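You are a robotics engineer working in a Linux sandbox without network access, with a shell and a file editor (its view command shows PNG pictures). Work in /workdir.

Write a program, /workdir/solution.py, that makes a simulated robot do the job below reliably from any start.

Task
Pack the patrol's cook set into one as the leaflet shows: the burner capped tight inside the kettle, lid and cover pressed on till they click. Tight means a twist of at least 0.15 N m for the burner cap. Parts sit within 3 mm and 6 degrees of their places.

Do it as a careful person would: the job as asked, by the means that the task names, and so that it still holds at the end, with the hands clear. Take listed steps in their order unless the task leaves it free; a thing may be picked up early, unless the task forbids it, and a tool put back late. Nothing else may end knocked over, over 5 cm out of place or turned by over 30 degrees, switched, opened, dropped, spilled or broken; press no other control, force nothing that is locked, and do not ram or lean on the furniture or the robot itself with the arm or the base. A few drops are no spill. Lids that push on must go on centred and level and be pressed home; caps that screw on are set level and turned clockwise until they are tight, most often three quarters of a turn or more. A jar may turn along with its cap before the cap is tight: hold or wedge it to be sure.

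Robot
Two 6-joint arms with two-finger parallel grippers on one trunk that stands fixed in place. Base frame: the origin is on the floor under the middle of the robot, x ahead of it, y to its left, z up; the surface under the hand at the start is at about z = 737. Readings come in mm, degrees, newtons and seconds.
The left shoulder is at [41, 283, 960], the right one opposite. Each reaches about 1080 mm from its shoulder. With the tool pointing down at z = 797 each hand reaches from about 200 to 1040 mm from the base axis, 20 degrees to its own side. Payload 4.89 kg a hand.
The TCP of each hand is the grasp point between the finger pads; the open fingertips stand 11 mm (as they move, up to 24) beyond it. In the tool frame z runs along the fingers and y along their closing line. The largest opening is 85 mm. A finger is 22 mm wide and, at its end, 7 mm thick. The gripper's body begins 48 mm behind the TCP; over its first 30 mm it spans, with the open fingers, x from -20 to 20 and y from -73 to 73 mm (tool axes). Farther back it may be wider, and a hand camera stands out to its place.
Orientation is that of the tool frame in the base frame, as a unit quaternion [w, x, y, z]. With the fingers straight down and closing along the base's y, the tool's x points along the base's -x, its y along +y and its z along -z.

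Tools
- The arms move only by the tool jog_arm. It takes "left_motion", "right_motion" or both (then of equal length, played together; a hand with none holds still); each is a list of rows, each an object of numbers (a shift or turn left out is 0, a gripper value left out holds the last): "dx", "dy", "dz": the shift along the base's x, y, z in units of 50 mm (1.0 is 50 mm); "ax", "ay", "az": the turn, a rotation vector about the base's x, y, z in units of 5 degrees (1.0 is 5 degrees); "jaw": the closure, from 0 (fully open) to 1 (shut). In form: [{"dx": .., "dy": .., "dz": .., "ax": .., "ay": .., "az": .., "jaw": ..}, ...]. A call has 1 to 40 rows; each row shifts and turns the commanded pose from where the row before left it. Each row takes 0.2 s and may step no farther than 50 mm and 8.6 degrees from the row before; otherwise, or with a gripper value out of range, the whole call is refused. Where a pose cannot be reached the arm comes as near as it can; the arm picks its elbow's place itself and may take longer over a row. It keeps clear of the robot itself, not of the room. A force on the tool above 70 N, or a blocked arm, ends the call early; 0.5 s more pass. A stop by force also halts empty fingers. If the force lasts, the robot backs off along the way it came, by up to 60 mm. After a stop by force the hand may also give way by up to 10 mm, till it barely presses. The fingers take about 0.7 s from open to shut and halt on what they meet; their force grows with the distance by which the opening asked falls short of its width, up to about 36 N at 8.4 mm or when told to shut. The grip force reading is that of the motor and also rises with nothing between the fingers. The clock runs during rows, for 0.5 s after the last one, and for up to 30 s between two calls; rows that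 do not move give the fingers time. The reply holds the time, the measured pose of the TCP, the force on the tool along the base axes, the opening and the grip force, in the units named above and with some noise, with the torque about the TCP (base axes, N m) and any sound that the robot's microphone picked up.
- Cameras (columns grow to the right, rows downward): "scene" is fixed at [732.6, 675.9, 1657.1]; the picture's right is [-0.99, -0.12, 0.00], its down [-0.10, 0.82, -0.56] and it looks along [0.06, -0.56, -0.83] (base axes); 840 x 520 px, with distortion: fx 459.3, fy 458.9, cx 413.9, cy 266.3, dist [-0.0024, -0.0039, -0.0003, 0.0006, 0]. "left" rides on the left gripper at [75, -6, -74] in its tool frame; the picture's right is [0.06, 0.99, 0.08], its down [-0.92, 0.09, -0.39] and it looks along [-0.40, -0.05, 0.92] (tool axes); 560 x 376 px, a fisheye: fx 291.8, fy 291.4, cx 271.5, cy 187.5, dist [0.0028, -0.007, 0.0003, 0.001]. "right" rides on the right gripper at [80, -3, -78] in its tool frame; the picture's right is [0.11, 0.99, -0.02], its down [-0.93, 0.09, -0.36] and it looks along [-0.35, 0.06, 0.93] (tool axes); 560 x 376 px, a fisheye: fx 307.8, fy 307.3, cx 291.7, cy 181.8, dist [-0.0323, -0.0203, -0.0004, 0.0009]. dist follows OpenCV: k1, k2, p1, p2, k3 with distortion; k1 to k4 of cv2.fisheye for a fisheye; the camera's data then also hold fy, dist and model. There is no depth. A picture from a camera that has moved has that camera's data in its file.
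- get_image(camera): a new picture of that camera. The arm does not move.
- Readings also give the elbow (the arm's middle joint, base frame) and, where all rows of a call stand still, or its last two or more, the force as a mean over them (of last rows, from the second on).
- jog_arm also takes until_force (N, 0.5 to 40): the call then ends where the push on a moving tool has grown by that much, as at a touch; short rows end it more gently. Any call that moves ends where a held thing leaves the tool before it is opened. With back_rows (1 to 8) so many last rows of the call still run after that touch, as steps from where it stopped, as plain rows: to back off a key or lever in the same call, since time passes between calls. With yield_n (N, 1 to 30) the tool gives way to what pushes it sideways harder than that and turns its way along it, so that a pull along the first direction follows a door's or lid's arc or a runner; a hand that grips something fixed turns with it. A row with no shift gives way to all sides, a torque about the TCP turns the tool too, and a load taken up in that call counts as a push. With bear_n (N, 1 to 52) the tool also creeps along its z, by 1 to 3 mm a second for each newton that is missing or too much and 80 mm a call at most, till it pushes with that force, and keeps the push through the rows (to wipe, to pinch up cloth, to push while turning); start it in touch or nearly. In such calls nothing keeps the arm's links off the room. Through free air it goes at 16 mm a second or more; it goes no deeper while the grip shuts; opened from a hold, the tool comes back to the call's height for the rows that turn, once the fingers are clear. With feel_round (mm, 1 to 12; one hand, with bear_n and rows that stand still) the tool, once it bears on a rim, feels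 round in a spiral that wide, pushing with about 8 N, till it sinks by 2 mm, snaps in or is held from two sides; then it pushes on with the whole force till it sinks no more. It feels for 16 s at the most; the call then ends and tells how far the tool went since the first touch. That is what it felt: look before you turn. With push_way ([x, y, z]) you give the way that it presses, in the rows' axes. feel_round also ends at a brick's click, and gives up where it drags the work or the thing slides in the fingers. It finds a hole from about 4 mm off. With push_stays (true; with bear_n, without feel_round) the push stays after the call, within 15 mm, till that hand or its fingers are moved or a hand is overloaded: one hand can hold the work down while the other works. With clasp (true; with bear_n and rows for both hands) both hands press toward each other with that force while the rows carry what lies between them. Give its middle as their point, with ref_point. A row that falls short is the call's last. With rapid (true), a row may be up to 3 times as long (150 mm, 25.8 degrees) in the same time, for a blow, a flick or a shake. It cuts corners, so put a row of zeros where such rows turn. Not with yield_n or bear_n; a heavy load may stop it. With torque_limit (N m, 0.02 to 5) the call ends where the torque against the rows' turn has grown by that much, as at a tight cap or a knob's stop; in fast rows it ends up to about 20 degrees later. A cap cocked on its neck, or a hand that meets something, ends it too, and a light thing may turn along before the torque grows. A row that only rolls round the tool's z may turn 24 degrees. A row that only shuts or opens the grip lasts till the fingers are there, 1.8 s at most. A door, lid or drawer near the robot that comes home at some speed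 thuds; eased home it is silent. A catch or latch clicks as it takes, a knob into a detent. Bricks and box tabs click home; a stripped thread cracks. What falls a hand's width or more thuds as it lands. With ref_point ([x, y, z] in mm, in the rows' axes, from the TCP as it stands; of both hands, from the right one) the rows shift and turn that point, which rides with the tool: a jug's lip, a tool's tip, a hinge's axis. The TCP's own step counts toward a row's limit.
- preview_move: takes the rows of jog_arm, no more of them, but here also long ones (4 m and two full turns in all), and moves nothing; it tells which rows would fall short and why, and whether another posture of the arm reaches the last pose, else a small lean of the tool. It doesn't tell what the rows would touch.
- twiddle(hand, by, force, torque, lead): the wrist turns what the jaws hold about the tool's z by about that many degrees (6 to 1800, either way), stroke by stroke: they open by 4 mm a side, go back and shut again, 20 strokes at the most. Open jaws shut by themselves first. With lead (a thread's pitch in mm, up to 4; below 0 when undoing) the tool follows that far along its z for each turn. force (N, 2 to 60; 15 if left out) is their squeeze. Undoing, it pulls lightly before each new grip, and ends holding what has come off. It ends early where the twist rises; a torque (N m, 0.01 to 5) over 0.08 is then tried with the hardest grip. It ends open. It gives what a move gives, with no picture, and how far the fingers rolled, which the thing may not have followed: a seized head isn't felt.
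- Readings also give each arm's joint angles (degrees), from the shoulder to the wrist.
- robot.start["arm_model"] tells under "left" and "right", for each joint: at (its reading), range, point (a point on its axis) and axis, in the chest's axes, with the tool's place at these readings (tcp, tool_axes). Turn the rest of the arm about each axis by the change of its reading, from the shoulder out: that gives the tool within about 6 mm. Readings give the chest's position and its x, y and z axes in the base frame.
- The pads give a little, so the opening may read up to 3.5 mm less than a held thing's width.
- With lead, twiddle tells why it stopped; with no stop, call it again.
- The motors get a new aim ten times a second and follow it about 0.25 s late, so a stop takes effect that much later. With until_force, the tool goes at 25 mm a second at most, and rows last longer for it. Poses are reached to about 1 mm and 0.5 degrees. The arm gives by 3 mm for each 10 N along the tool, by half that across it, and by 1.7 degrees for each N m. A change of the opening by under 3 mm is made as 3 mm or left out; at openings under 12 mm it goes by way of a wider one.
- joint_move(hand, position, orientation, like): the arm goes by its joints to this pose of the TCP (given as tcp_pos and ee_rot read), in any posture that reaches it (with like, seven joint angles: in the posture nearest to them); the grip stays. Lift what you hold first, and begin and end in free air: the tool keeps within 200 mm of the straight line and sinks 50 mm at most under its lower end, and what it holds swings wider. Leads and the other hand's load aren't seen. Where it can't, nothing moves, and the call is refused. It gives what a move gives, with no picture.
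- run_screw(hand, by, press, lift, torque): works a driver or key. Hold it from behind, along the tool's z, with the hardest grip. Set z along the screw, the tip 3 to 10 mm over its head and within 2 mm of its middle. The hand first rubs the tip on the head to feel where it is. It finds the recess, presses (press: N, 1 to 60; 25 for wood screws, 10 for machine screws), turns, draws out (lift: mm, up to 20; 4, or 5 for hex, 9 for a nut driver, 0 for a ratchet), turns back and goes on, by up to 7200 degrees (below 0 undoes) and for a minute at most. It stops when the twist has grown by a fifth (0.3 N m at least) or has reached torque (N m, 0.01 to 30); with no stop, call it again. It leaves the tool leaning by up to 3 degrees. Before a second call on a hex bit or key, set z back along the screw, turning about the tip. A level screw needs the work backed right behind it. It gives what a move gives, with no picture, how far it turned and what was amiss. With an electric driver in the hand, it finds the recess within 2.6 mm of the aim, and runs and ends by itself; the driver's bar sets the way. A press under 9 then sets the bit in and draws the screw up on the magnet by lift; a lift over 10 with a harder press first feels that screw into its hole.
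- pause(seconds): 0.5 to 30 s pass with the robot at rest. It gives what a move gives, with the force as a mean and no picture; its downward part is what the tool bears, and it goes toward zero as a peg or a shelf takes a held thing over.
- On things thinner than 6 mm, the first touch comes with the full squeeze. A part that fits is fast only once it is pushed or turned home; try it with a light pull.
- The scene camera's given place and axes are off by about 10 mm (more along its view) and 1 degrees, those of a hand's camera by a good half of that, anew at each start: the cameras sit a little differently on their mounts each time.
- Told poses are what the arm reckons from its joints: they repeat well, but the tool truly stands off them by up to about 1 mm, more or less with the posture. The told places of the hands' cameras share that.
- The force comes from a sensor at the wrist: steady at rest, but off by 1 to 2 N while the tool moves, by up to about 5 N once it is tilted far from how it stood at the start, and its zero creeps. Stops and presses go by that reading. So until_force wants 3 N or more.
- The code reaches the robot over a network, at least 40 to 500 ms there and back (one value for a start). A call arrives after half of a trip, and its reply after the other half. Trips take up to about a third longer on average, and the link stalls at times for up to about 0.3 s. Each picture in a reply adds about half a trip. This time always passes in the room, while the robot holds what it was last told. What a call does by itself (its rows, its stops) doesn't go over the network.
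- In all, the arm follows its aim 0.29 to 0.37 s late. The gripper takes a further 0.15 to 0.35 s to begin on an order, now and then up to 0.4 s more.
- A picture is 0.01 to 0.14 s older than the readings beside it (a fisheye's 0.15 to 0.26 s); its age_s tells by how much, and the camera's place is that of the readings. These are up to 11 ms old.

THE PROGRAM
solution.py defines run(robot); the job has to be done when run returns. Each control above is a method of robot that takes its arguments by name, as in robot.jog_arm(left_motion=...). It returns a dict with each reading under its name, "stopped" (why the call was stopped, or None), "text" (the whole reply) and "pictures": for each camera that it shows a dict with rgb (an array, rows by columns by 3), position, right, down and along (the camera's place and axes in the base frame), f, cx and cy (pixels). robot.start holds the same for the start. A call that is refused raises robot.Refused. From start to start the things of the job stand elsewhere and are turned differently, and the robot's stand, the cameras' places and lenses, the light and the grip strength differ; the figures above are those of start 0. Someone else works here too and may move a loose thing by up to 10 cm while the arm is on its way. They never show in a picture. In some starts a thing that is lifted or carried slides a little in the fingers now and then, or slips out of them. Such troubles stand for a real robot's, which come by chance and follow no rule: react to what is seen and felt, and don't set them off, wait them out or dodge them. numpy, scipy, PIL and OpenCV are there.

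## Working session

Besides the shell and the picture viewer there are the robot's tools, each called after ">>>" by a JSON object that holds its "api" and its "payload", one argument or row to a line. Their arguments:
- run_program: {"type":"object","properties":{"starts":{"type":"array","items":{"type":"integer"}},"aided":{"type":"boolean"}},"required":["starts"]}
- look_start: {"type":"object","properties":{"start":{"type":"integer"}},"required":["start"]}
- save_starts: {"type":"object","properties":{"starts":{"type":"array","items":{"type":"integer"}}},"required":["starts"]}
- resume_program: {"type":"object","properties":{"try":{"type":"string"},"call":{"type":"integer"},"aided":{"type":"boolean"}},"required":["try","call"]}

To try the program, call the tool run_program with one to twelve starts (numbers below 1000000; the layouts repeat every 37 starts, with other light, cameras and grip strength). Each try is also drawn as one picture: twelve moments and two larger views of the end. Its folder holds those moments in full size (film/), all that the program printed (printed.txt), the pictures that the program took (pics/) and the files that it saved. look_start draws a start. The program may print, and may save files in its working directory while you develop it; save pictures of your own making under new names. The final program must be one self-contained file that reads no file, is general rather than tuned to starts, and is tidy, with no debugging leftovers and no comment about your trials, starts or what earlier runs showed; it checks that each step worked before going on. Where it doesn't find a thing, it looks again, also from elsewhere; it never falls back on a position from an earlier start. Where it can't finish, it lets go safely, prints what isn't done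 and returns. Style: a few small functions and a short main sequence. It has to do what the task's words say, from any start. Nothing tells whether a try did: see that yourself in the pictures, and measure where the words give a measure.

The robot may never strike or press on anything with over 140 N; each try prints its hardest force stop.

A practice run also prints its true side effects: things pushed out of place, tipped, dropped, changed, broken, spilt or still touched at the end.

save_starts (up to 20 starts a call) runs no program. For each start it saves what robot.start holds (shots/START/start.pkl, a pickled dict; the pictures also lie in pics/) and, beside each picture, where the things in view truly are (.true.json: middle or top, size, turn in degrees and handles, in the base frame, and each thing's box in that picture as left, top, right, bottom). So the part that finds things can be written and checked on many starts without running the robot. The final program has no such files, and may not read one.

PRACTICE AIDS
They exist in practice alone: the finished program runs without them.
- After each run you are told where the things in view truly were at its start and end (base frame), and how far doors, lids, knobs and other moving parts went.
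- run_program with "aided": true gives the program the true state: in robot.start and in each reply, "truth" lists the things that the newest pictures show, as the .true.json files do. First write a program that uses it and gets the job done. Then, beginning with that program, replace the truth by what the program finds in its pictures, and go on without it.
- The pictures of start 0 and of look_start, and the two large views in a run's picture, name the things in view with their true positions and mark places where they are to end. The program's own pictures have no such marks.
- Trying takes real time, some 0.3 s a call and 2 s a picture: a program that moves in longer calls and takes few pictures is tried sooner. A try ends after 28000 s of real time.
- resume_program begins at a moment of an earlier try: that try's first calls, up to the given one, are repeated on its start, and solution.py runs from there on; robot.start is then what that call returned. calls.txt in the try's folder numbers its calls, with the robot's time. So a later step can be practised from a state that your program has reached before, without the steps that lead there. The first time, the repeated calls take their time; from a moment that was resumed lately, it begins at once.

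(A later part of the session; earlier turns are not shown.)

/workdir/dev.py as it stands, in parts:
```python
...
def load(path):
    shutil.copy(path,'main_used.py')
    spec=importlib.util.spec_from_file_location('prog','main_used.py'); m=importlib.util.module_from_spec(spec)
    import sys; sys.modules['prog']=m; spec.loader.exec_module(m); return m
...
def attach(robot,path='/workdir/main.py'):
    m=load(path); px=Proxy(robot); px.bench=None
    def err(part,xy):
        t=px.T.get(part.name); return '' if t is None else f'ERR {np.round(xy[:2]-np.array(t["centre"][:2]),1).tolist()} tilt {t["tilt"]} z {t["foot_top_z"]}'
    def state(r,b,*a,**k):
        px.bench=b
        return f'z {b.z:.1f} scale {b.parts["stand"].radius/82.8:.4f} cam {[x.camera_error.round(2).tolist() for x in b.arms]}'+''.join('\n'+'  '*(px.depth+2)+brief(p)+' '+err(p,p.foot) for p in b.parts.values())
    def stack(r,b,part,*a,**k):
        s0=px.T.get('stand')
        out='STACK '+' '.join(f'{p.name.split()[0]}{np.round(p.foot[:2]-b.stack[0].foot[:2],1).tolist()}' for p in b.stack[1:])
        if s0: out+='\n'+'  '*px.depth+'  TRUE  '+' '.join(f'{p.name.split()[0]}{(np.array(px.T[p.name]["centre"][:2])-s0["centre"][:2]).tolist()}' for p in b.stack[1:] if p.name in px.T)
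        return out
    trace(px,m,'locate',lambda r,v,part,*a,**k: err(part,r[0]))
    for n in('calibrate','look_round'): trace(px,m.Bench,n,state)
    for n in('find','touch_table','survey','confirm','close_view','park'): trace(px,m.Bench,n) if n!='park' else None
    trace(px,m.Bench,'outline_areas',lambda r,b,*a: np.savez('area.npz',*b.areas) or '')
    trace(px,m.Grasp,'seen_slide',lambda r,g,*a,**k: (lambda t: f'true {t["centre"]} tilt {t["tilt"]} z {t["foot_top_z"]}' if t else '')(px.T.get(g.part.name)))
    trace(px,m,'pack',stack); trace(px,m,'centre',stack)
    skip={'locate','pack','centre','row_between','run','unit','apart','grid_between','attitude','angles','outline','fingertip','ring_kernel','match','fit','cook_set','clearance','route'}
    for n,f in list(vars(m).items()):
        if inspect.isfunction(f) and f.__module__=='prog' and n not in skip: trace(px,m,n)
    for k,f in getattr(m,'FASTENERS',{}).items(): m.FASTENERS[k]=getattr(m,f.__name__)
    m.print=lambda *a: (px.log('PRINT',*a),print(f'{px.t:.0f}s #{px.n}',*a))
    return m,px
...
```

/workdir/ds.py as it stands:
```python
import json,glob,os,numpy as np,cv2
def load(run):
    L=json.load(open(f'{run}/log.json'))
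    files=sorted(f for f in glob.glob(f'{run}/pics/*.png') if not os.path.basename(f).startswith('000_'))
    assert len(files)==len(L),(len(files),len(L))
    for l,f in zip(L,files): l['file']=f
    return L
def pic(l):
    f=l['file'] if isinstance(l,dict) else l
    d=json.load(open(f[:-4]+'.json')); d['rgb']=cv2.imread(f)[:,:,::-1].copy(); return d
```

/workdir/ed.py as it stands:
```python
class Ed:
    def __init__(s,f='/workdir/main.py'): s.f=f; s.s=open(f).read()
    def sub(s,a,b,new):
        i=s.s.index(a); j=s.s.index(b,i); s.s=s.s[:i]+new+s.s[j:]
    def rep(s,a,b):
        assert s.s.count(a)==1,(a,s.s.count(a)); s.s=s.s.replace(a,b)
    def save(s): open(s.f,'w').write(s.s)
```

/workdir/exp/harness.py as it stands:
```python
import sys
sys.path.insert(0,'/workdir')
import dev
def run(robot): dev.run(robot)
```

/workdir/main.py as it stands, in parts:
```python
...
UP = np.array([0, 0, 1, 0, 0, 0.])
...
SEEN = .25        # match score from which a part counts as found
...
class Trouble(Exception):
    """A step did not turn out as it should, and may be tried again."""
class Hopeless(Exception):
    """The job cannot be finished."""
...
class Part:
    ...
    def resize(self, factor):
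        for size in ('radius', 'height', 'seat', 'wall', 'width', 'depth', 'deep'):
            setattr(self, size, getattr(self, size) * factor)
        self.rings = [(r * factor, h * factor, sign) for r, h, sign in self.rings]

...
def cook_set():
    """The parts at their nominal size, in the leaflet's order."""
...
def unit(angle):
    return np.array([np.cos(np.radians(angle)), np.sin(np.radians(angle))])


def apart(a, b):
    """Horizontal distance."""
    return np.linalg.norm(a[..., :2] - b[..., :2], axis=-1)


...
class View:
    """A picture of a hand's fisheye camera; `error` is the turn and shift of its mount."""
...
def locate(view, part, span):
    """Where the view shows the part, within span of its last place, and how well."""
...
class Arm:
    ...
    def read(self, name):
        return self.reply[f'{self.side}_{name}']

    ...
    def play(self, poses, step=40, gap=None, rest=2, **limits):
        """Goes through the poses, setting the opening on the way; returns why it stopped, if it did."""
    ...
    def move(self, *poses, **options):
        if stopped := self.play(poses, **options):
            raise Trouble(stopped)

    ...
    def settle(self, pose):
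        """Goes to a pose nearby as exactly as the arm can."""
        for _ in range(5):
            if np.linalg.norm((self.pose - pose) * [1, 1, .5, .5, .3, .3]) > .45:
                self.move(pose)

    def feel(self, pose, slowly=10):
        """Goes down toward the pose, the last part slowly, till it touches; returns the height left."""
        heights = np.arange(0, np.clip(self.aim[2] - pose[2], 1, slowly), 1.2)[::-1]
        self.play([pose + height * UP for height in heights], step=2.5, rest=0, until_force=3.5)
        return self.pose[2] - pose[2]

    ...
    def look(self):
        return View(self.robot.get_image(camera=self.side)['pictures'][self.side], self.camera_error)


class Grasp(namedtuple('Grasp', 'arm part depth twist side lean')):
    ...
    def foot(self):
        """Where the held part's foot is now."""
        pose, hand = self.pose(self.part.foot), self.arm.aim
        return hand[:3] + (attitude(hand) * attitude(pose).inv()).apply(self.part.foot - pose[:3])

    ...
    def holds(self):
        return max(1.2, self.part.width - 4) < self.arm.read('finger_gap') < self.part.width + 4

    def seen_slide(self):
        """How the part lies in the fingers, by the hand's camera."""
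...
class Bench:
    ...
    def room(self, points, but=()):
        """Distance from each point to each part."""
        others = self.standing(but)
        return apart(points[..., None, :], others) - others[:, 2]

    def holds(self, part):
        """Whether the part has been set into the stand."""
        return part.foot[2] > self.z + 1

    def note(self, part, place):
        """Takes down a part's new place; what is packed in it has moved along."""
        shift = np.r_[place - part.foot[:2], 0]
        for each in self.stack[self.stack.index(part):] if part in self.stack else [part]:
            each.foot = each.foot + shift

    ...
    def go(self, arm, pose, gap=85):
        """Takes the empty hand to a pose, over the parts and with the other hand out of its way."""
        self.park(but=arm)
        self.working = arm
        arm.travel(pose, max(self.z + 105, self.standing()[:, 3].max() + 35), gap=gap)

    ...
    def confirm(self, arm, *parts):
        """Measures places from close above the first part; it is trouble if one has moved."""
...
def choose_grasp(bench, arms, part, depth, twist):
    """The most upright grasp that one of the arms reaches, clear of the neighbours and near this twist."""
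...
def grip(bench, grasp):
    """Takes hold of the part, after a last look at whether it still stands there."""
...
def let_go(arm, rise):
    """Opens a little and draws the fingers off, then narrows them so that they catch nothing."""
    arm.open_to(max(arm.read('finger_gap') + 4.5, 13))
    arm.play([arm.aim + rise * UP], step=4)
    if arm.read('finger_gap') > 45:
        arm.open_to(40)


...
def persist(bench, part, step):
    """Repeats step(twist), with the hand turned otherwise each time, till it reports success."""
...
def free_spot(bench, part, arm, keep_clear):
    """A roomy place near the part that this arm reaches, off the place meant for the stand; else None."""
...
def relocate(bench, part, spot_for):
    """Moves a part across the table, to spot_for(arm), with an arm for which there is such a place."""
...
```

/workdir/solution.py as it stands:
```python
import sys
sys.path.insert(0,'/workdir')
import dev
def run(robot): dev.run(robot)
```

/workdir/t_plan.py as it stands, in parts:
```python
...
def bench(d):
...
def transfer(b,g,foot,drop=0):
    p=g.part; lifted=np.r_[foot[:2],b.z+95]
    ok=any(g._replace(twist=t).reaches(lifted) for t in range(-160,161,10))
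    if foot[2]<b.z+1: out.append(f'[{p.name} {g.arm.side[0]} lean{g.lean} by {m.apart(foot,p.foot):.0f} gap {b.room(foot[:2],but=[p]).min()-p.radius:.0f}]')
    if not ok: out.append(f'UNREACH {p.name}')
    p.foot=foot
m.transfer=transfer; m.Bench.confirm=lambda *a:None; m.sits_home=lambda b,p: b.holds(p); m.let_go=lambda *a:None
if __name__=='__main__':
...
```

```bash
cd /workdir && python3 - <<'E'
from ed import Ed
e=Ed()
e.sub('def lower(','def let_go(','''def setting_pose(grasp, foot, misjudged):
    """The hand's pose that sets the part upright at foot, allowing for how it has slid in the fingers."""
    slide, lever = grasp.seen_slide() - misjudged, np.radians(grasp.part.radius)
    if np.linalg.norm(slide * [1, 1, 0, lever, lever]) < 1.6:
        slide *= UP[:5]
    slide[2] = max(slide[2], 0)
    return grasp.pose(foot, slide)


def goes_in(grasp, pose, drop):
    """Lowers the held part to `drop` above the pose; if it lands on a rim instead, lifts it clear again."""
    arm = grasp.arm
    if not grasp.holds():
        raise Trouble('it slipped out')
    arm.settle(pose + UP * (arm.aim[2] - pose[2]))
    arm.feel(pose + (drop or -5) * UP)
    height = arm.pose[2] - pose[2] - drop
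    if not -4 < height < 14:
        raise Trouble(f'it came to rest {height:.0f} mm off its height')
    if height > 2:
        arm.move(arm.aim + 5 * UP)
    elif grasp.part.wall:
        swing = .19 * drop * grasp.side * unit(pose[3] + 90)   # a pot that is let go lands nearer the hand
        arm.settle(pose + np.r_[-swing, height + drop + .3, 0, 0, 0])
    return height <= 2


def lower(grasp, foot, misjudged, drop=0):
    """Lowers the held part to foot, feeling round in widening circles for the way in."""
    above = grasp.arm.aim
    for asides in ([(0, 0)], [(0, 0), *1.2 * unit(np.arange(0, 360, 60)).T], 2.4 * unit(np.arange(30, 360, 45)).T):
        pose = setting_pose(grasp, foot, misjudged)
        if any(goes_in(grasp, pose + np.r_[aside, 0, 0, 0, 0], drop) for aside in asides):
            return
        grasp.arm.move(above, step=10)
    raise Trouble('it would not go in')


''')
e.save()
E
grep -n -B12 -A14 "< lower" runs/027_start142/trace.txt | sed -n 1,40p | sed 's/^[0-9]*[-:] *//' | cut -c1-170
```

```text
> carry(Grasp(left,<stand [803.1, 46.3, 744.1]>,15.47,0,1,0), [802.5, 17.5, 744.1])
#64 194.5s L 10 [2.0, -29.7, 93.0, 0.1, -0.0, -1.9]   -> [828.2, 91.4, 892.2] F [0.4, 0.3, -1.5] Tz 0.0 gap 3.1  
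< carry  
> lower(Grasp(left,<stand [803.1, 46.3, 744.1]>,15.47,0,1,0), [802.5, 17.5, 744.1], [0.08, 0.38, -0.39, -0.06, 0.34], 0)
> seen_slide(Grasp(left,<stand [803.1, 46.3, 744.1]>,15.47,0,1,0))
#65 picture 26 left
< seen_slide [0.4, 0.35, 0.94, 0.51, 0.21] true [802.0, 18.0, 860.0] tilt 1 z [835.0, 884.0]
#66 204.2s L 40 [0.1, -0.1, -92.4, -0.2, 0.0, -0.1]  {'until_force': 3.5} -> [828.1, 91.4, 800.3] F [0.2, -0.2, -0.7] Tz 0.02 gap 3.1  
#67 206.0s L 4 [0.0, 0.0, -4.8, 0.0, 0.0, 0.0]  {'until_force': 3.5} -> [828.2, 91.5, 798.7] F [0.7, -0.3, 1.0] Tz 0.04 gap 3.1 STOP stopped in row 4 (left hand): the for
#68 207.6s L 3 [0.3, -0.3, 0.3, -0.1, 0.1, -0.3]   -> [829.1, 90.7, 799.1] F [0.7, 0.2, -0.7] Tz 0.02 gap 3.1  
#69 209.2s L 3 [-0.3, 0.2, -0.0, -0.0, 0.1, 0.1]   -> [828.3, 91.6, 799.2] F [0.1, -0.1, -1.2] Tz 0.01 gap 3.1  
#70 210.8s L 3 [0.1, -0.2, -0.1, 0.0, -0.1, 0.1]   -> [828.3, 91.5, 799.2] F [0.4, -0.1, -0.6] Tz 0.02 gap 3.1  
< lower  
> let_go(left, 18.47)
#71 213.0s L 4 [0, 0, 0, 0, 0, 0] [13.0]  -> [829.1, 90.7, 799.3] F [-0.2, -0.2, -0.2] Tz 0.01 gap 12.7  
#72 215.4s L 7 [0.0, 0.0, 18.5, 0.0, 0.0, 0.0]   -> [828.6, 91.1, 817.3] F [0.2, 0.0, -0.3] Tz 0.01 gap 12.7  
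< let_go  
< transfer  
< persist  
< relocate  
< bring_stand_near  
> pack(large billy)
> persist(<large billy [676.9, -391.3, 744.1]>)
> sits_home(<large billy [676.9, -391.3, 744.1]>)
< sits_home False 
> choose_grasp([left,right], <large billy [676.9, -391.3, 744.1]>, 12.08, 0)
< choose_grasp Grasp(right,<large billy [676.9, -391.3, 744.1]>,12.08,0,-1,0) 
-
> carry(Grasp(right,<large billy [677.0, -391.3, 744.1]>,12.08,0,-1,0), [802.83, 16.57, 747.82])
#88 255.6s R 29 [164.8, 411.9, 101.6, 0.1, -0.0, 31.4]   -> [828.9, -50.9, 907.0] F [-0.2, -0.3, -0.9] Tz 0.01 gap 3.1  
< carry  
> lower(Grasp(right,<large billy [677.0, -391.3, 744.1]>,12.08,0,-1,0), [802.83, 16.57, 747.82], [-0.03, 0.1, 0.25, -0.41, 0.05], 7)
> seen_slide(Grasp(right,<large billy [677.0, -391.3, 744.1]>,12.08,0,-1,0))
#89 picture 31 right
< seen_slide [0.33, 0.06, -0.01, -0.05, -0.0] true [801.0, 17.0, 870.0] tilt 0 z [845.0, 896.0]
#90 257.9s R 3 [0.3, 0.0, 0.0, -0.1, 0.1, -0.1]   -> [829.5, -50.8, 907.4] F [-0.2, 0.3, -1.2] Tz 0.01 gap 3.1  
#91 267.1s R 40 [-0.0, -0.0, -89.7, 0.1, -0.1, -0.1]  {'until_force': 3.5} -> [830.2, -50.9, 816.5] F [-0.5, 0.1, -0.7] Tz 0.0 gap 3.1  
#92 268.2s R 1 [0.0, 0.0, -1.2, 0.0, 0.0, 0.0]  {'until_force': 3.5} -> [830.5, -50.7, 815.2] F [-0.1, -0.4, 0.0] Tz 0.01 gap 3.1  
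#93 269.8s R 3 [-1.0, 1.2, -0.3, 0.1, -0.1, -0.1]   -> [829.1, -49.2, 815.2] F [-0.3, -0.2, -0.6] Tz 0.0 gap 3.1  
#94 271.5s R 3 [-0.1, -0.2, 0.1, -0.1, -0.0, 0.1]   -> [829.0, -49.3, 815.1] F [-0.1, 0.1, -0.6] Tz 0.0 gap 3.1  
```

```bash
cd /workdir && cp main.py solution.py && python3 -c "import solution" && ls runs/027_start142 runs/027_start142/film && ls runs/027_start142/pics | head -8 && sed -n 380,386p runs/027_start142/calls.txt | cut -c1-300
```

```text
runs/027_start142:
__pycache__
area.npz
calls.txt
film
film.png
log.json
main_used.py
moves.json
pics
printed.txt
solution.py
trace.txt

runs/027_start142/film:
00_0s.png
01_44s.png
02_102s.png
03_158s.png
04_204s.png
05_286s.png
06_357s.png
07_497s.png
08_619s.png
09_858s.png
10_1008s.png
11_1140s.png
000_left.json
000_left.png
000_right.json
000_right.png
000_scene.json
000_scene.png
004_left.json
004_left.png
380 911.2 s jog_arm
381 913.2 s jog_arm
382 917.6 s jog_arm
383 918.1 s get_image
384 920.3 s jog_arm
385 920.7 s get_image
386 924.5 s jog_arm
```

>>> {"api": "run_program", "payload": {
  "starts": [148,149,150,151,152,153]
}}

```text
start 148: the program ran to its end; ended at 1047 s after 429 calls; force stops 0; side effects: none; picture: runs/028_start148/film.png
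truly, at the start (base frame, mm): cooker stand middle [830.0, -124.0, 762.0], turned 174.0 degrees; large billy middle [593.0, -306.0, 764.0], turned -10.0 degrees; medium billy middle [785.0, -321.0, 766.0], turned 9.0 degrees; small billy middle [608.0, -480.0, 768.0], turned -108.0 degrees; camp kettle middle [685.0, 145.0, 768.0], turned 54.0 degrees; spirit burner middle [810.0, 270.0, 750.0], turned 155.0 degrees; flame ring middle [607.0, 44.0, 746.0], turned 73.0 degrees; simmer ring middle [651.0, 292.0, 744.0], turned -120.0 degrees; burner cap middle [634.0, -88.0, 747.0], turned 114.0 degrees; camp kettle lid middle [864.0, 445.0, 749.0], turned -135.0 degrees; cooker cover middle [897.0, 126.0, 775.0], turned -99.0 degrees
truly, at the end (base frame, mm): cooker stand middle [756.0, -20.0, 762.0], turned -177.0 degrees; large billy middle [757.0, -21.0, 768.0], turned 13.0 degrees; cooker cover middle [756.0, -20.0, 818.0], turned -112.0 degrees
kettle: the kettle was not where it had been; trying again

start 149: the program ran to its end; ended at 1050 s after 508 calls; force stops 1, the hardest at 77 N; side effects: none; picture: runs/028_start149/film.png
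truly, at the start (base frame, mm): cooker stand middle [825.0, -261.0, 761.0], turned 163.0 degrees; large billy middle [668.0, -42.0, 763.0], turned -96.0 degrees; medium billy middle [797.0, -441.0, 765.0], turned 174.0 degrees; small billy middle [573.0, -434.0, 767.0], turned -69.0 degrees; camp kettle middle [651.0, -672.0, 767.0], turned -1.0 degrees; spirit burner middle [607.0, 191.0, 749.0], turned 55.0 degrees; flame ring middle [655.0, -197.0, 746.0], turned 63.0 degrees; simmer ring middle [746.0, 135.0, 744.0], turned -59.0 degrees; burner cap middle [879.0, -138.0, 747.0], turned -121.0 degrees; camp kettle lid middle [926.0, 213.0, 748.0], turned 75.0 degrees; cooker cover middle [841.0, 2.0, 774.0], turned -109.0 degrees
truly, at the end (base frame, mm): cooker stand middle [575.0, -224.0, 761.0], turned 166.0 degrees; large billy middle [575.0, -223.0, 767.0], turned -110.0 degrees; cooker cover middle [575.0, -224.0, 816.0], turned -132.0 degrees

start 150: the program ran to its end; ended at 1059 s after 500 calls; force stops 0; side effects: none; picture: runs/028_start150/film.png
truly, at the start (base frame, mm): cooker stand middle [780.0, -187.0, 759.0], turned -113.0 degrees; large billy middle [749.0, -401.0, 761.0], turned -92.0 degrees; medium billy middle [573.0, -368.0, 763.0], turned 66.0 degrees; small billy middle [612.0, 16.0, 765.0], turned -91.0 degrees; camp kettle middle [661.0, -565.0, 765.0], turned -12.0 degrees; spirit burner middle [648.0, -255.0, 748.0], turned 151.0 degrees; flame ring middle [1002.0, 139.0, 744.0], turned -132.0 degrees; simmer ring middle [559.0, -230.0, 743.0], turned 158.0 degrees; burner cap middle [610.0, 175.0, 746.0], turned -37.0 degrees; camp kettle lid middle [733.0, 226.0, 747.0], turned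 -100.0 degrees; cooker cover middle [782.0, 39.0, 772.0], turned -88.0 degrees
truly, at the end (base frame, mm): cooker stand middle [690.0, -140.0, 759.0], turned -108.0 degrees; large billy middle [691.0, -141.0, 765.0], turned -70.0 degrees; cooker cover middle [690.0, -140.0, 814.0], turned -102.0 degrees
kettle: the kettle was not where it had been; trying again

start 151: the program ran to its end; ended at 994 s after 464 calls; force stops 0; side effects: none; picture: runs/028_start151/film.png
truly, at the start (base frame, mm): cooker stand middle [790.0, 67.0, 770.0], turned 9.0 degrees; large billy middle [890.0, -166.0, 772.0], turned 96.0 degrees; medium billy middle [808.0, -398.0, 774.0], turned -14.0 degrees; small billy middle [623.0, -188.0, 776.0], turned 127.0 degrees; camp kettle middle [563.0, 193.0, 776.0], turned -83.0 degrees; spirit burner middle [584.0, 326.0, 759.0], turned -135.0 degrees; flame ring middle [618.0, 84.0, 755.0], turned 66.0 degrees; simmer ring middle [551.0, 525.0, 753.0], turned -75.0 degrees; burner cap middle [620.0, -42.0, 756.0], turned -10.0 degrees; camp kettle lid middle [684.0, 548.0, 757.0], turned 39.0 degrees; cooker cover middle [734.0, 332.0, 784.0], turned -86.0 degrees
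truly, at the end (base frame, mm): cooker stand middle [744.0, 30.0, 771.0], turned 9.0 degrees; large billy middle [745.0, 31.0, 776.0], turned 110.0 degrees; cooker cover middle [744.0, 30.0, 826.0], turned -107.0 degrees
simmer ring: stopped in row 27 (left hand): the held thing left the tool; the commanded pose is now the measured one; trying again
simmer ring: the simmer ring was not where it had been; trying again

start 152: the program ran to its end; ended at 993 s after 485 calls; force stops 0; side effects: none; picture: runs/028_start152/film.png
truly, at the start (base frame, mm): cooker stand middle [830.0, 44.0, 757.0], turned -82.0 degrees; large billy middle [651.0, -156.0, 759.0], turned -90.0 degrees; medium billy middle [876.0, -165.0, 761.0], turned -118.0 degrees; small billy middle [861.0, 283.0, 763.0], turned -1.0 degrees; camp kettle middle [639.0, 243.0, 763.0], turned 110.0 degrees; spirit burner middle [625.0, 55.0, 745.0], turned -96.0 degrees; flame ring middle [657.0, 348.0, 741.0], turned -8.0 degrees; simmer ring middle [694.0, 460.0, 739.0], turned -73.0 degrees; burner cap middle [669.0, -32.0, 742.0], turned -157.0 degrees; camp kettle lid middle [849.0, 496.0, 744.0], turned -39.0 degrees; cooker cover middle [806.0, -477.0, 771.0], turned -112.0 degrees
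truly, at the end (base frame, mm): cooker stand middle [802.0, 17.0, 757.0], turned -85.0 degrees; large billy middle [802.0, 17.0, 763.0], turned -80.0 degrees; medium billy middle [803.0, 19.0, 769.0], turned -106.0 degrees; small billy middle [801.0, 17.0, 775.0], turned -19.0 degrees; camp kettle middle [802.0, 18.0, 779.0], turned 93.0 degrees; camp kettle lid middle [802.0, 18.0, 815.0], turned -74.0 degrees; cooker cover middle [802.0, 17.0, 814.0], turned -74.0 degrees
cover: it has moved; trying again
cover: the cover was not where it had been; trying again

start 153: the program ran to its end; ended at 1092 s after 507 calls; force stops 0; side effects: none; picture: runs/028_start153/film.png
truly, at the start (base frame, mm): cooker stand middle [893.0, 184.0, 770.0], turned -169.0 degrees; large billy middle [642.0, 226.0, 771.0], turned -88.0 degrees; medium billy middle [749.0, -134.0, 773.0], turned -167.0 degrees; small billy middle [838.0, -273.0, 775.0], turned 162.0 degrees; camp kettle middle [793.0, 364.0, 775.0], turned 95.0 degrees; spirit burner middle [501.0, 527.0, 758.0], turned -176.0 degrees; flame ring middle [733.0, 150.0, 755.0], turned -95.0 degrees; simmer ring middle [751.0, 64.0, 753.0], turned 83.0 degrees; burner cap middle [612.0, 415.0, 756.0], turned -84.0 degrees; camp kettle lid middle [718.0, 506.0, 757.0], turned -42.0 degrees; cooker cover middle [925.0, -71.0, 782.0], turned -64.0 degrees
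truly, at the end (base frame, mm): cooker stand middle [681.0, 34.0, 770.0], turned 176.0 degrees; large billy middle [682.0, 34.0, 775.0], turned -102.0 degrees; medium billy middle [681.0, 34.0, 781.0], turned -154.0 degrees; small billy middle [681.0, 34.0, 786.0], turned -175.0 degrees; camp kettle middle [681.0, 34.0, 790.0], turned 63.0 degrees; camp kettle lid middle [681.0, 34.0, 824.0], turned -83.0 degrees; cooker cover middle [681.0, 34.0, 823.0], turned -51.0 degrees
kettle: the fingers met something; trying again
```

```bash
cd /workdir && cp main.py exp/main_v4.py && cp exp/harness.py solution.py && grep -n -i -E "stop|force" runs/028_start149/calls.txt | head; cat runs/028_start149/printed.txt; tail -3 runs/028_start149/calls.txt
```

```text
506 1043.8 s jog_arm
507 1043.9 s get_image
508 1049.5 s jog_arm
```

>>> {"api": "run_program", "payload": {
  "starts": [149],
  "aided": true
}}

```text
start 149: the program ran to its end; ended at 1015 s after 502 calls; force stops 0; side effects: none; picture: runs/029_start149/film.png
truly, at the start (base frame, mm): cooker stand middle [825.0, -261.0, 761.0], turned 163.0 degrees; large billy middle [668.0, -42.0, 763.0], turned -96.0 degrees; medium billy middle [797.0, -441.0, 765.0], turned 174.0 degrees; small billy middle [573.0, -434.0, 767.0], turned -69.0 degrees; camp kettle middle [651.0, -672.0, 767.0], turned -1.0 degrees; spirit burner middle [607.0, 191.0, 749.0], turned 55.0 degrees; flame ring middle [655.0, -197.0, 746.0], turned 63.0 degrees; simmer ring middle [746.0, 135.0, 744.0], turned -59.0 degrees; burner cap middle [879.0, -138.0, 747.0], turned -121.0 degrees; camp kettle lid middle [926.0, 213.0, 748.0], turned 75.0 degrees; cooker cover middle [841.0, 2.0, 774.0], turned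 -109.0 degrees
truly, at the end (base frame, mm): cooker stand middle [578.0, -223.0, 761.0], turned 166.0 degrees; large billy middle [578.0, -222.0, 767.0], turned -110.0 degrees; cooker cover middle [578.0, -223.0, 816.0], turned -131.0 degrees
END calls 502 pictures 116 time 1015 cpu 39
```

View /workdir/runs/028_start149/film.png

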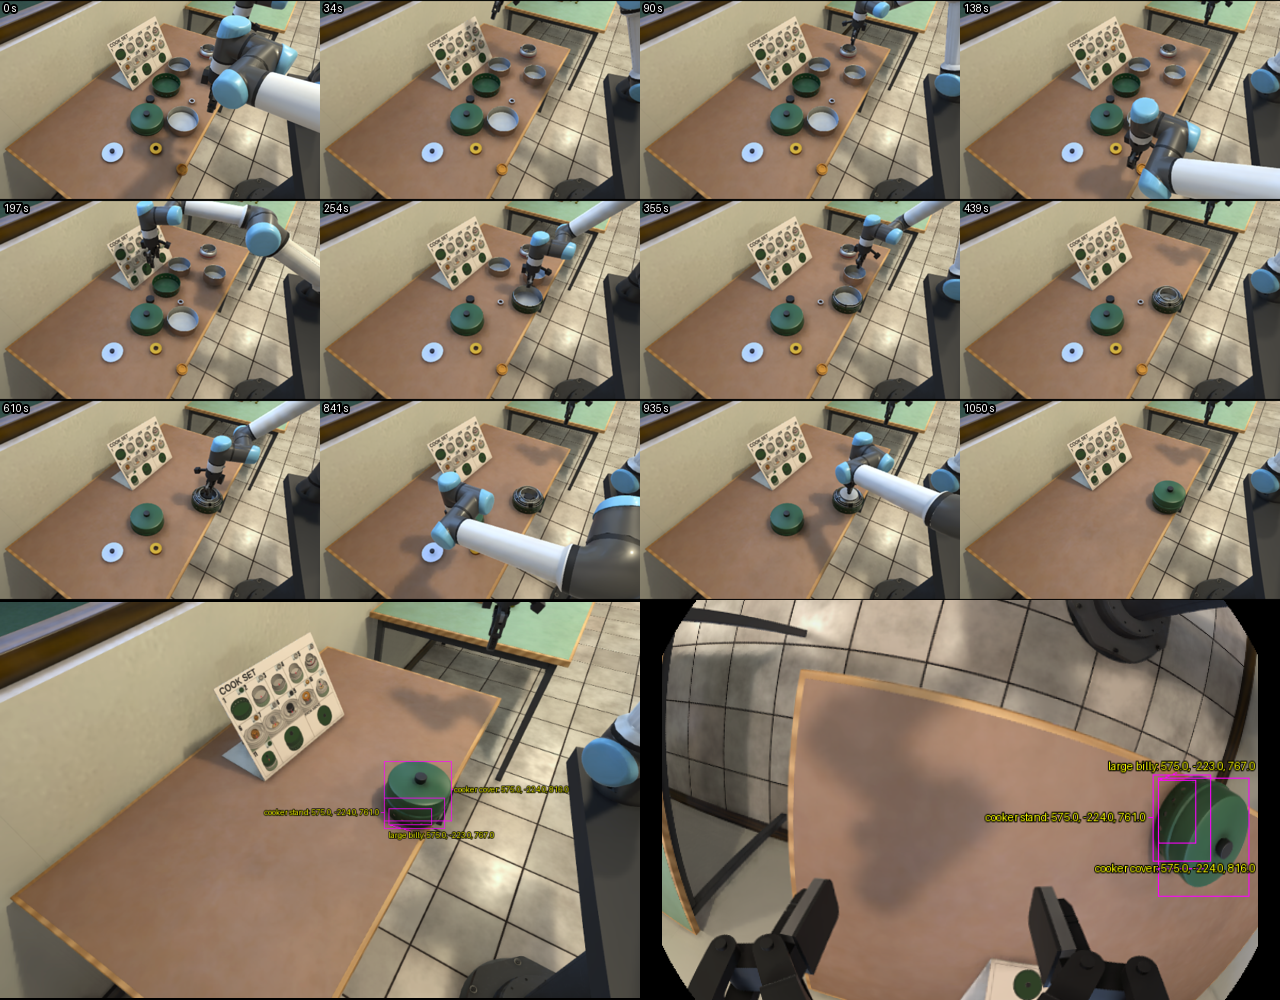

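```bash
cd /workdir && awk '/> screw_tight/{p=1} p{print} /< screw_tight/{exit}' runs/029_start149/trace.txt | sed 's/^ *//' | grep -E "^#|lay_fingers_on" | grep -vE "picture|^#[0-9]+ [0-9.]+s [LR] 3 \[-?0\.[0-9], -?0\.[0-9], -?0\.[0-9]" | cut -c1-200; python3 summ.py 029 | grep -vE "STACK|^[a-z]+ (in|out) |heard" | cut -c1-220
```

```text
> lay_fingers_on(<cap [579.8, -221.7, 776.5]>, twist=159.50)
#298 595.9s R 12 [75.8, 4.9, 34.1, -0.0, 0.1, -59.9] [85.0]  -> [655.8, -217.3, 855.0] F [0.0, 0.5, 0.4] Tz 0.0 gap 85.1  
#300 602.4s R 24 [-75.4, -4.2, -21.6, 0.1, 0.1, 159.4] [23.3]  -> [579.1, -221.1, 834.0] F [0.1, 1.0, 0.1] Tz 0.0 gap 23.1  
#306 611.9s R 17 [0.1, -0.2, -23.2, 0.1, -0.0, 0.1]  {'until_force': 3.5} -> [580.0, -220.9, 820.9] F [0.2, 0.5, 1.7] Tz 0.01 gap 23.1 STOP stopped in row 11 (right hand): the force on the tool change
< lay_fingers_on 1.59 
#307 613.6s R 5 [-1.7, -0.2, -11.8, 0.0, 0.0, 0.0]   -> [580.5, -220.8, 819.6] F [-0.8, 0.2, 25.5] Tz 0.0 gap 24.1  
#308 625.2s R 40 [0.0, 0.0, -1.8, -0.0, 0.0, -319.0]  {'torque_limit': 0.07} -> [581.1, -220.9, 818.2] F [0.4, -0.9, 20.8] Tz 0.03 gap 23.8  
#309 627.2s R 6 [1.7, 0.2, 12.1, 0.0, 0.0, 0.0]   -> [580.8, -221.1, 821.1] F [-0.1, 0.3, 0.5] Tz -0.02 gap 23.1  
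#310 628.9s R 5 [0.0, 0.0, 8.0, 0.0, 0.0, 0.0]   -> [580.6, -221.2, 828.9] F [0.3, 0.5, 0.4] Tz -0.01 gap 23.1  
> lay_fingers_on(<cap [580.3, -221.1, 778.1]>, twist=159.50)
#311 634.6s R 25 [75.4, 5.0, 26.1, 0.4, 0.1, 159.6] [85.0]  -> [655.6, -216.7, 855.0] F [-0.1, 0.1, 0.1] Tz 0.0 gap 85.1  
#313 641.1s R 24 [-74.9, -5.0, -21.5, 0.3, -0.1, 159.4] [23.3]  -> [581.9, -222.8, 834.4] F [0.5, 0.3, 0.9] Tz 0.0 gap 23.1  
#319 651.0s R 17 [0.3, 0.0, -23.1, -0.1, -0.2, 0.1]  {'until_force': 3.5} -> [581.4, -221.4, 819.4] F [0.2, 0.2, 1.7] Tz 0.0 gap 23.1 STOP stopped in row 13 (right hand): the force on the tool changed
< lay_fingers_on 0.09 
#320 652.7s R 5 [-1.7, -0.2, -11.8, 0.0, 0.0, 0.0]   -> [581.5, -221.6, 817.9] F [-0.6, 0.3, 25.2] Tz 0.01 gap 23.8  
#321 662.4s R 40 [0.0, 0.0, -1.8, -0.0, -0.0, -319.0]  {'torque_limit': 0.07} -> [581.8, -221.3, 816.5] F [0.3, -0.3, 21.2] Tz 0.02 gap 23.8  
#322 664.3s R 6 [1.7, 0.2, 12.3, 0.0, 0.0, 0.0]   -> [581.3, -221.6, 819.5] F [0.0, -0.1, -0.3] Tz -0.01 gap 23.1  
#323 666.0s R 5 [0.0, 0.0, 8.0, 0.0, 0.0, 0.0]   -> [581.5, -221.8, 827.4] F [0.3, 0.2, -0.2] Tz -0.02 gap 23.1  
> lay_fingers_on(<cap [580.9, -221.4, 776.6]>, twist=159.50)
#324 671.7s R 25 [75.2, 5.2, 27.8, 0.3, 0.0, 159.5] [85.0]  -> [656.4, -217.0, 855.3] F [-0.7, 0.1, 0.5] Tz -0.01 gap 85.1  
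#326 678.2s R 24 [-75.6, -5.3, -21.8, 0.3, -0.0, 159.4] [23.3]  -> [580.7, -222.8, 834.5] F [0.3, 0.1, 0.9] Tz -0.01 gap 22.8  
#332 688.1s R 16 [-0.1, -0.2, -22.7, 0.1, -0.0, 0.0]  {'until_force': 3.5} -> [581.4, -221.7, 817.6] F [-0.5, -0.4, 2.3] Tz 0.01 gap 22.8 STOP stopped in row 13 (right hand): the force on the tool cha
< lay_fingers_on -1.71 
#333 689.8s R 5 [-1.6, -0.2, -11.4, 0.0, 0.0, 0.0]   -> [581.5, -222.0, 816.2] F [-1.4, 0.2, 25.6] Tz 0.0 gap 23.1  
#334 695.7s R 40 [0.0, 0.0, -1.8, -0.0, 0.0, -319.0]  {'torque_limit': 0.07} -> [581.8, -222.1, 816.5] F [-0.1, 0.6, 4.4] Tz -0.04 gap 22.8 STOP stopped in row 20 (right hand): the torque grew by the 
#335 697.0s R 3 [0.4, 0.0, 2.6, 0.0, 0.0, 0.0]   -> [582.2, -222.2, 817.6] F [0.0, 0.4, 0.6] Tz -0.02 gap 22.8  
#336 698.8s R 5 [0.0, 0.0, 8.0, 0.0, 0.0, 0.0]   -> [581.9, -222.1, 825.9] F [0.0, 0.0, 0.5] Tz -0.01 gap 22.8  
> lay_fingers_on(<cap [581.0, -222.0, 774.8]>, twist=39.50)
#337 700.7s R 6 [75.0, 5.1, 29.1, 0.3, 0.5, -11.7] [85.0]  -> [657.7, -217.3, 854.9] F [0.1, 0.2, 0.8] Tz -0.02 gap 84.8  
#339 704.4s R 9 [-74.7, -4.1, -21.7, 0.0, 0.1, 39.5] [23.3]  -> [582.6, -221.1, 833.3] F [0.7, 0.4, 1.0] Tz 0.01 gap 23.1  
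#340 707.8s R 16 [0.0, -0.1, -23.0, 0.1, -0.1, -0.0]  {'until_force': 3.5} -> [583.1, -221.1, 816.7] F [0.7, 0.3, 1.8] Tz 0.0 gap 23.1 STOP stopped in row 14 (right hand): the force on the tool change
< lay_fingers_on -2.61 
#341 711.1s R 10 [-4.1, -0.5, -29.1, 0.0, 0.0, 0.0]   -> [583.3, -220.5, 815.0] F [-1.7, 1.8, 65.1] Tz -0.01 gap 17.5  
#342 714.1s R 20 [0.0, 0.0, -0.4, -0.0, -0.0, -79.0]  {'torque_limit': 0.26} -> [585.9, -221.4, 816.2] F [-0.3, 0.2, 6.0] Tz -0.03 gap 23.8 STOP stopped in row 6 (right hand): the torque grew by the a
#343 715.4s R 3 [0.5, 0.1, 3.5, 0.0, 0.0, 0.0]   -> [585.6, -221.4, 817.1] F [0.1, 0.2, 0.3] Tz -0.01 gap 23.8  
#344 717.2s R 5 [0.0, 0.0, 8.0, 0.0, 0.0, 0.0]   -> [585.7, -221.5, 825.5] F [-0.2, 0.6, -0.2] Tz -0.03 gap 23.8  
== runs/029_start149 nudges ['medium', 'medium', 'small'] reloc ['flame', 'stand']
    TRUE  large[1,1] medium[1,0] small[0,0] kettle[0,-1] burner[-1,-1] flame[-1,-2] cap[-1,-1] simmer[-1,-1] lid[0,-1]
    taps [] screw ['1.59', '0.09', '-1.71', '-2.61'] [('0.07', None), ('0.07', None), ('0.07', '20'), ('0.26', '6')]
```

```bash
cd /workdir && cat t_scr.py; cat summ.py
```

```text
import sys,re,glob,json,numpy as np, main as m
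from scipy.spatial.transform import Rotation as R
np.set_printoptions(precision=1,suppress=True,linewidth=200,sign=' ')
rows=[]
for d in sorted(sum((glob.glob(f'runs/{a}*') for a in sys.argv[1:]),[])):
    T=open(d+'/trace.txt').read(); M={x['call']:x for x in json.load(open(d+'/moves.json'))}; L=json.load(open(d+'/log.json'))
    c=[int(x) for x in re.findall(r"#(\d+) [^\n]*torque_limit': 0.[12]",T)]
    if not c: continue
    c=c[0]; sg=1 if M[c]['side']=='left' else -1; p=np.array(M[c]['tcp']); x,y=p[:2]-[41,283*sg]; h=np.arctan2(y,x)+sg*np.arcsin(133/np.hypot(x,y))
    F=np.array([[np.cos(h),np.sin(h)],[-np.sin(h)*sg,np.cos(h)*sg]])
    ax=lambda k: F@np.degrees(R.from_quat(np.roll(M[k]['rot'],-1)).apply([0,0,1])[:2])
    ps=lambda k: F@(np.array(M[k]['tcp'])-M[c-2]['tcp'])[:2]
    S=[l for l in L if 'screw_tight' in ' '.join(l['ctx'])]; a=S[0]['truth']; b=[l for l in L if l['call']<c][-1]['truth']; e=[l for l in L if l['call']>c][0]['truth']
    N=['medium billy','small billy','kettle','cap']
    sh=lambda a,b: np.array([F@(np.array(b[n]['centre'])-a[n]['centre'])[:2] for n in N]).ravel()
    print(d[5:],M[c]['side'][0],'tilt',ax(c-1)-ax(c-2),'pos',ps(c-1),ps(c),ps(c+1),'soft',sh(a,b),'hard',sh(b,e)); rows.append(np.r_[sh(a,b),sh(b,e)])
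print(np.mean(rows,0).reshape(2,-1)); print(np.std(rows,0).reshape(2,-1))
import sys,re,glob,numpy as np,collections
E=collections.defaultdict(list)
for d in sorted(sum((glob.glob(f'runs/{a}*') for a in sys.argv[1:]),[])):
    T=open(d+'/trace.txt').read().split('\n'); print('==',d, 'nudges',[re.search(r'<([a-z]+)',l)[1] for l in T if '> nudge' in l],'reloc',[re.search(r'<([a-z]+)',l)[1] for l in T if '> relocate' in l])
    tr=[l for l in T if 'TRUE' in l]; st=[l for l in T if 'STACK' in l]
    for l in (st[-1:]+tr[-2:-1]): print('   ',re.sub(r'\.0\b','',l.strip()).replace(', ',','))
    taps=[];inl=False
    for i,l in enumerate(T):
        if '> lower' in l: n=re.search(r'<([a-z]+)',l)[1]; c=0; inl=True
        if inl and 'until_force' in l: c+=1
        if re.search('<!? lower',l): inl=False; taps+=[(n,c)]*(c>1)
        m=re.search(r'< locate \[.*\],(-?[\d.]+)\] ERR (\[.*?\]) tilt \d+ z \[([\d.]+)',l)
        if m:
            n=re.search(r'<([a-z]+).*, ([\d.]+)\]>, (\d+)',T[i-1]); e=np.hypot(*eval(m[2]))
            z=float(re.findall(r'calibrate  z ([\d.]+)','\n'.join(T[:i]))[-1])
            if e<12: E[n[1],'in' if float(n[2])>z+1 else 'out','hover' if n[3]=='12' else 'view'].append((e,float(m[1]),d[-3:]))
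    scr='\n'.join(T); scr=scr[scr.find('> screw_tight'):scr.find('< screw_tight')]
    print('    taps',taps,'screw',re.findall(r'< lay_fingers_on (\S+)',scr),[(a,b or None) for a,b in re.findall(r"torque_limit': ([\d.]+)\}.*?gap \S+ (?:STOP stopped in row (\d+))?",scr)])
    print('    heard',[(re.search(r'#\d+',l)[0],l.split('HEARD ')[1],re.search(r'F \[.*?, .*?, (.*?)\]',l)[1]) for l in T if 'HEARD' in l])
    for l in T:
        if 'PRINT' in l: print('    ',l.strip()[6:130])
for k in sorted(E):
    e=np.array([x[:2] for x in E[k]]); print(' '.join(k).ljust(20),len(e),'rms %.2f max %.1f (%s) score min %.2f (%s) med %.2f'%(np.sqrt((e[:,0]**2).mean()),e[:,0].max(),E[k][e[:,0].argmax()][2],e[:,1].min(),E[k][e[:,1].argmin()][2],np.median(e[:,1])))
```

```bash
cd /workdir && python3 - <<'E'
from ed import Ed
e=Ed()
e.rep("""        self.play([self.aim - give * (force - self.read('ft_force')[2])], step=4)
""","""        for share in (.7, 1):
            self.play([self.aim - share * give * (force - self.read('ft_force')[2])], step=4)
""")
e.save()
E
cat > t_moved.py <<'E'
import sys,glob,json,re,numpy as np
for d in sorted(sum((glob.glob(f'runs/{a}*') for a in sys.argv[1:]),[])):
    try: L=json.load(open(d+'/log.json'))
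    except Exception: continue
    last={}; handled=set(); out=[]
    for l in L:
        c=' '.join(l['ctx'])
        for n in l['seen']:
            if re.search(r'transfer\(Grasp\(\w+,<'+n,c) and 'grip(' not in c: handled.add(n)
        mm=re.search(r'transfer\(Grasp\(\w+,<([a-z ]+) \[',c)
        if mm and 'grip(' not in c: handled.add(mm[1])
        for n in l['seen']:
            p=np.array(l['truth'][n]['centre'][:2])
            if n in last and n not in handled and np.linalg.norm(p-last[n][0])>8:
                out.append(f"{n} by {np.linalg.norm(p-last[n][0]):.0f} between #{last[n][1]} and #{l['call']} in {[re.sub(r'[<(].*?<?([a-z]+)? ?([a-z]+)? .?\d.*',r' \1',x)[:22] for x in l['ctx'] if not x.startswith(('persist','close'))]}")
            last[n]=(p,l['call'])
    print(d[5:],*out)
E
python3 t_moved.py 018 019 021 024 025 026 027 | cut -c1-230
```

```text
018_start113
018_start114 large billy by 55 between #72 and #74 in ['pack large', 'transfer large', 'grip large']
018_start115 medium billy by 96 between #94 and #96 in ['pack medium', 'transfer medium', 'grip medium'] flame ring by 123 between #258 and #265 in ['pack flame', 'confirm burner']
018_start116
019_start116
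019_start117
019_start118 large billy by 95 between #76 and #81 in ['pack(large billy)', 'transfer large', 'grip large']
019_start119
019_start120
019_start121
021_start116
021_start119
021_start120
021_start122
021_start123
021_start124
024_start125
024_start126 kettle by 65 between #26 and #31 in ['survey()']
024_start127 stand by 153 between #63 and #65 in ['pack(large billy)', 'transfer large', 'lower large', 'seen_slide large'] kettle by 16 between #63 and #65 in ['pack(large billy)', 'transfer large', 'lower large', 'seen_slide lar
024_start128 small billy by 84 between #26 and #31 in ['survey()']
024_start129 small billy by 56 between #26 and #31 in ['survey()']
024_start130 stand by 146 between #63 and #65 in ['pack(large billy)', 'transfer large', 'lower large', 'seen_slide large'] kettle by 31 between #63 and #65 in ['pack(large billy)', 'transfer large', 'lower large', 'seen_slide lar
025_start127
025_start130 medium billy by 98 between #26 and #31 in ['survey()']
025_start131
025_start132
025_start133 cap by 81 between #39 and #45 in ['survey()']
025_start134
026_start134
026_start135
026_start136
026_start137
026_start138
026_start139 large billy by 79 between #58 and #64 in ['pack(large billy)', 'transfer large', 'grip large']
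026_start140 lid by 80 between #384 and #391 in ['pack(lid)', 'transfer lid', 'grip lid']
027_start137
027_start141
027_start142
027_start143
027_start144 large billy by 52 between #26 and #31 in ['survey()']
027_start145 small billy by 95 between #140 and #145 in ['pack(small billy)', 'transfer small', 'grip small']
027_start146
027_start147
```

```bash
cd /workdir && cat > t_glance.py <<'E'
import sys,glob,numpy as np,collections,main as m
from ds import load,pic
from dataclasses import replace
T=collections.defaultdict(list); F=collections.defaultdict(list); rng=np.random.default_rng(0)
for d in sorted(glob.glob('runs/027*')+glob.glob('runs/026*')):
    L=load(d); cal={s:[x for x in L if x['cal'] and x['side']==s][-1]['cal'] for s in('left','right')}; c=cal['left']
    for l in [L[i] for i in (1,4,7,10)]:
        v=m.View(pic(l),np.array(cal[l['side']]['err']))
        for p in m.cook_set()[1:]:
            if p.name not in l['truth']: continue
            p.resize(c['scale']); p.foot=np.r_[l['truth'][p.name]['centre'][:2],c['z']]
            rel=p.foot[:2]-l['tcp'][:2]
            if abs(rel[1])<350 and -120<rel[0]<380:
                T[p.name].append(m.locate(v,p,8)[1])
                p.foot[:2]+=rng.uniform(40,100)*m.unit(rng.uniform(0,360)); F[p.name].append(m.locate(v,p,8)[1])
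np.set_printoptions(precision=2,suppress=True)
for n in T: print(n.ljust(14),len(T[n]),'true',np.percentile(T[n],[5,25,50]),'seen %.2f'%np.mean(np.array(T[n])>.25),'false',np.percentile(F[n],[50,90,100]))
E
timeout 550 python3 t_glance.py
```

```text
large billy    30 true [0.31 0.44 0.49] seen 0.97 false [0.   0.04 0.08]
flame ring     33 true [0.65 0.75 0.81] seen 0.97 false [0.03 0.07 0.09]
cap            32 true [0.3  0.33 0.36] seen 1.00 false [0.03 0.08 0.14]
lid            29 true [0.27 0.59 0.7 ] seen 0.93 false [0.03 0.08 0.1 ]
cover          30 true [0.36 0.5  0.53] seen 0.97 false [-0.44 -0.18  0.07]
small billy    34 true [0.33 0.41 0.45] seen 1.00 false [0.   0.04 0.1 ]
kettle         28 true [0.41 0.51 0.58] seen 1.00 false [0.02 0.06 0.08]
burner         25 true [0.36 0.38 0.41] seen 1.00 false [-0.12  0.05  0.11]
simmer ring    24 true [0.6  0.69 0.74] seen 1.00 false [-0.14  0.08  0.11]
medium billy   29 true [0.27 0.38 0.44] seen 1.00 false [0.   0.03 0.04]
```

```bash
cd /workdir && python3 - <<'E'
from ed import Ed
e=Ed()
e.rep('''            self.note(part, place)


# ---''','''            self.note(part, place)

    def check_way(self, arm, start, end):
        """Looks down on the loose parts beside a way, and closer at those that seem to have been moved."""
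        way = np.linspace(start, end, 12)
        self.go(arm, np.array([640, way[:, 1].mean(), self.z + 345, 0, 0, 0]))
        view = arm.look()
        for part in self.parts.values():
            loose = part not in self.stack and not self.holds(part)
            if loose and apart(way, part.foot).min() < part.radius + 220 and locate(view, part, 8)[1] < SEEN:
                self.confirm(min(self.arms, key=lambda each: apart(each.base, part.foot)), part)


# ---''')
e.sub('def relocate(','# ---------------------------------------------------------------- packing','''def relocate(bench, part, twist, spot_for):
    """Moves a part across the table, to spot_for(arm), with an arm for which there is such a place."""
    arms = [arm for arm in bench.arms if spot_for(arm) is not None]
    if not arms:
        raise Hopeless(f'there is no room to set the {part.name} down')
    grasp = choose_grasp(bench, arms, part, part.deep, twist)
    spot = spot_for(grasp.arm)
    bench.check_way(grasp.arm, part.foot, spot)
    bench.confirm(grasp.arm, part)
    transfer(bench, grasp, spot)


def work_place(bench):
    """A place for the stand that both hands reach, and the parts that stand in its way there."""
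    stand, *others = bench.parts.values()
    spots = np.vstack([stand.foot[:2], bench.spots(stand.radius)])
    gaps = bench.room(spots, but=[stand]) - stand.radius
    far = np.max([apart(spots, arm.base) for arm in bench.arms], 0)
    cost = ((gaps < 12) @ [100 + part.radius for part in others] + 1.5 * np.clip(35 - gaps, 0, 23).sum(1)
            + np.maximum(far - 820, 0) + 50 * np.maximum(far - 865, 0) + .1 * apart(spots, stand.foot))
    cost[1:] += 60
    return np.r_[spots[cost.argmin()], bench.z], np.array(others)[gaps[cost.argmin()] < 12]


def bring_stand_near(bench):
    def step(twist):
        spot, in_the_way = work_place(bench)
        for part in in_the_way:
            relocate(bench, part, twist, lambda arm: free_spot(bench, part, arm, spot))
        if apart(spot, stand.foot) > 0:
            relocate(bench, stand, twist, lambda arm: spot)
        return True

    stand = bench.parts['stand']
    persist(bench, stand, step)


''')
e.rep('''return relocate(bench, part, lambda arm: free_spot(bench, part, arm, host.foot))
            if not bench.holds(part):
''','''return relocate(bench, part, twist, lambda arm: free_spot(bench, part, arm, host.foot))
            if not bench.holds(part):
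                bench.check_way(grasp.arm, part.foot, host.foot)
''')
e.save()
E
sed -i "s/for n in('find','touch_table','survey','confirm','close_view','park')/for n in('find','touch_table','survey','confirm','close_view','check_way','park')/" dev.py
sed -i "s/m.Bench.confirm=lambda \*a:None;/m.Bench.confirm=m.Bench.check_way=lambda *a:None;/" t_plan.py
timeout 570 python3 t_plan.py 018 019 021 024 025 026 027 029
```

```text
113 2 [stand r lean0 by 98 gap 17] [flame ring l lean26 by 125 gap 67]
114 3 [stand l lean0 by 67 gap 37]
115 4 [stand l lean0 by 35 gap 34]
116 5 [simmer ring l lean0 by 86 gap 37] [stand l lean0 by 255 gap 26] [cover r lean18 by 80 gap 65]
117 6 [stand l lean0 by 33 gap 32]
118 7 [stand r lean0 by 113 gap 13] [cap l lean10 by 47 gap 105]
119 8 [burner r lean0 by 197 gap 31] [stand r lean0 by 104 gap 38] [flame ring l lean18 by 140 gap 46]
120 9 [medium billy r lean0 by 476 gap 23] [stand r lean0 by 209 gap 38] [simmer ring r lean34 by 154 gap 178] [cover l lean34 by 186 gap 49]
121 10 [burner r lean0 by 188 gap 46] [stand r lean0 by 175 gap 12] [lid l lean10 by 75 gap 409]
122 11 [flame ring l lean0 by 134 gap 42] [stand l lean0 by 137 gap 45]
123 12
124 13
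125 14 [stand l lean0 by 74 gap 39]
126 15
127 16
128 17 [stand r lean0 by 58 gap 16]
129 18 [flame ring r lean0 by 65 gap 39] [stand r lean0 by 101 gap 32] [lid l lean10 by 85 gap 92] [cover l lean18 by 93 gap 63]
130 19
131 20 [stand l lean0 by 152 gap 13]
132 21 [stand r lean0 by 66 gap 21]
133 22 [stand l lean0 by 83 gap 27]
134 23 [large billy l lean0 by 338 gap 47] [stand r lean0 by 209 gap 32] [lid l lean10 by 68 gap 48]
135 24 [simmer ring r lean0 by 296 gap 47] [stand r lean0 by 170 gap 17]
136 25 [stand r lean0 by 51 gap 34] [lid l lean10 by 66 gap 50] [cover l lean10 by 48 gap 58]
137 26 [large billy l lean0 by 426 gap 47] [stand r lean0 by 262 gap 49] [small billy r lean26 by 149 gap 47] [lid l lean10 by 55 gap 144]
138 27 [stand r lean0 by 25 gap 31]
139 28
140 29 [cap l lean0 by 159 gap 47] [stand l lean0 by 151 gap 36]
141 30 [simmer ring r lean0 by 139 gap 23] [stand r lean0 by 149 gap 29]
142 31 [stand l lean0 by 18 gap 15]
143 32 [stand l lean0 by 80 gap 35]
144 33 [stand r lean0 by 57 gap 31]
145 34 [stand l lean0 by 97 gap 20] [flame ring l lean10 by 63 gap 93]
146 35 [cover l lean0 by 119 gap 14] [stand l lean0 by 212 gap 26]
147 36 [cap r lean0 by 158 gap 29] [stand r lean0 by 170 gap 32] [cover l lean26 by 147 gap 139]
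149 1 [stand r lean0 by 255 gap 13]
```

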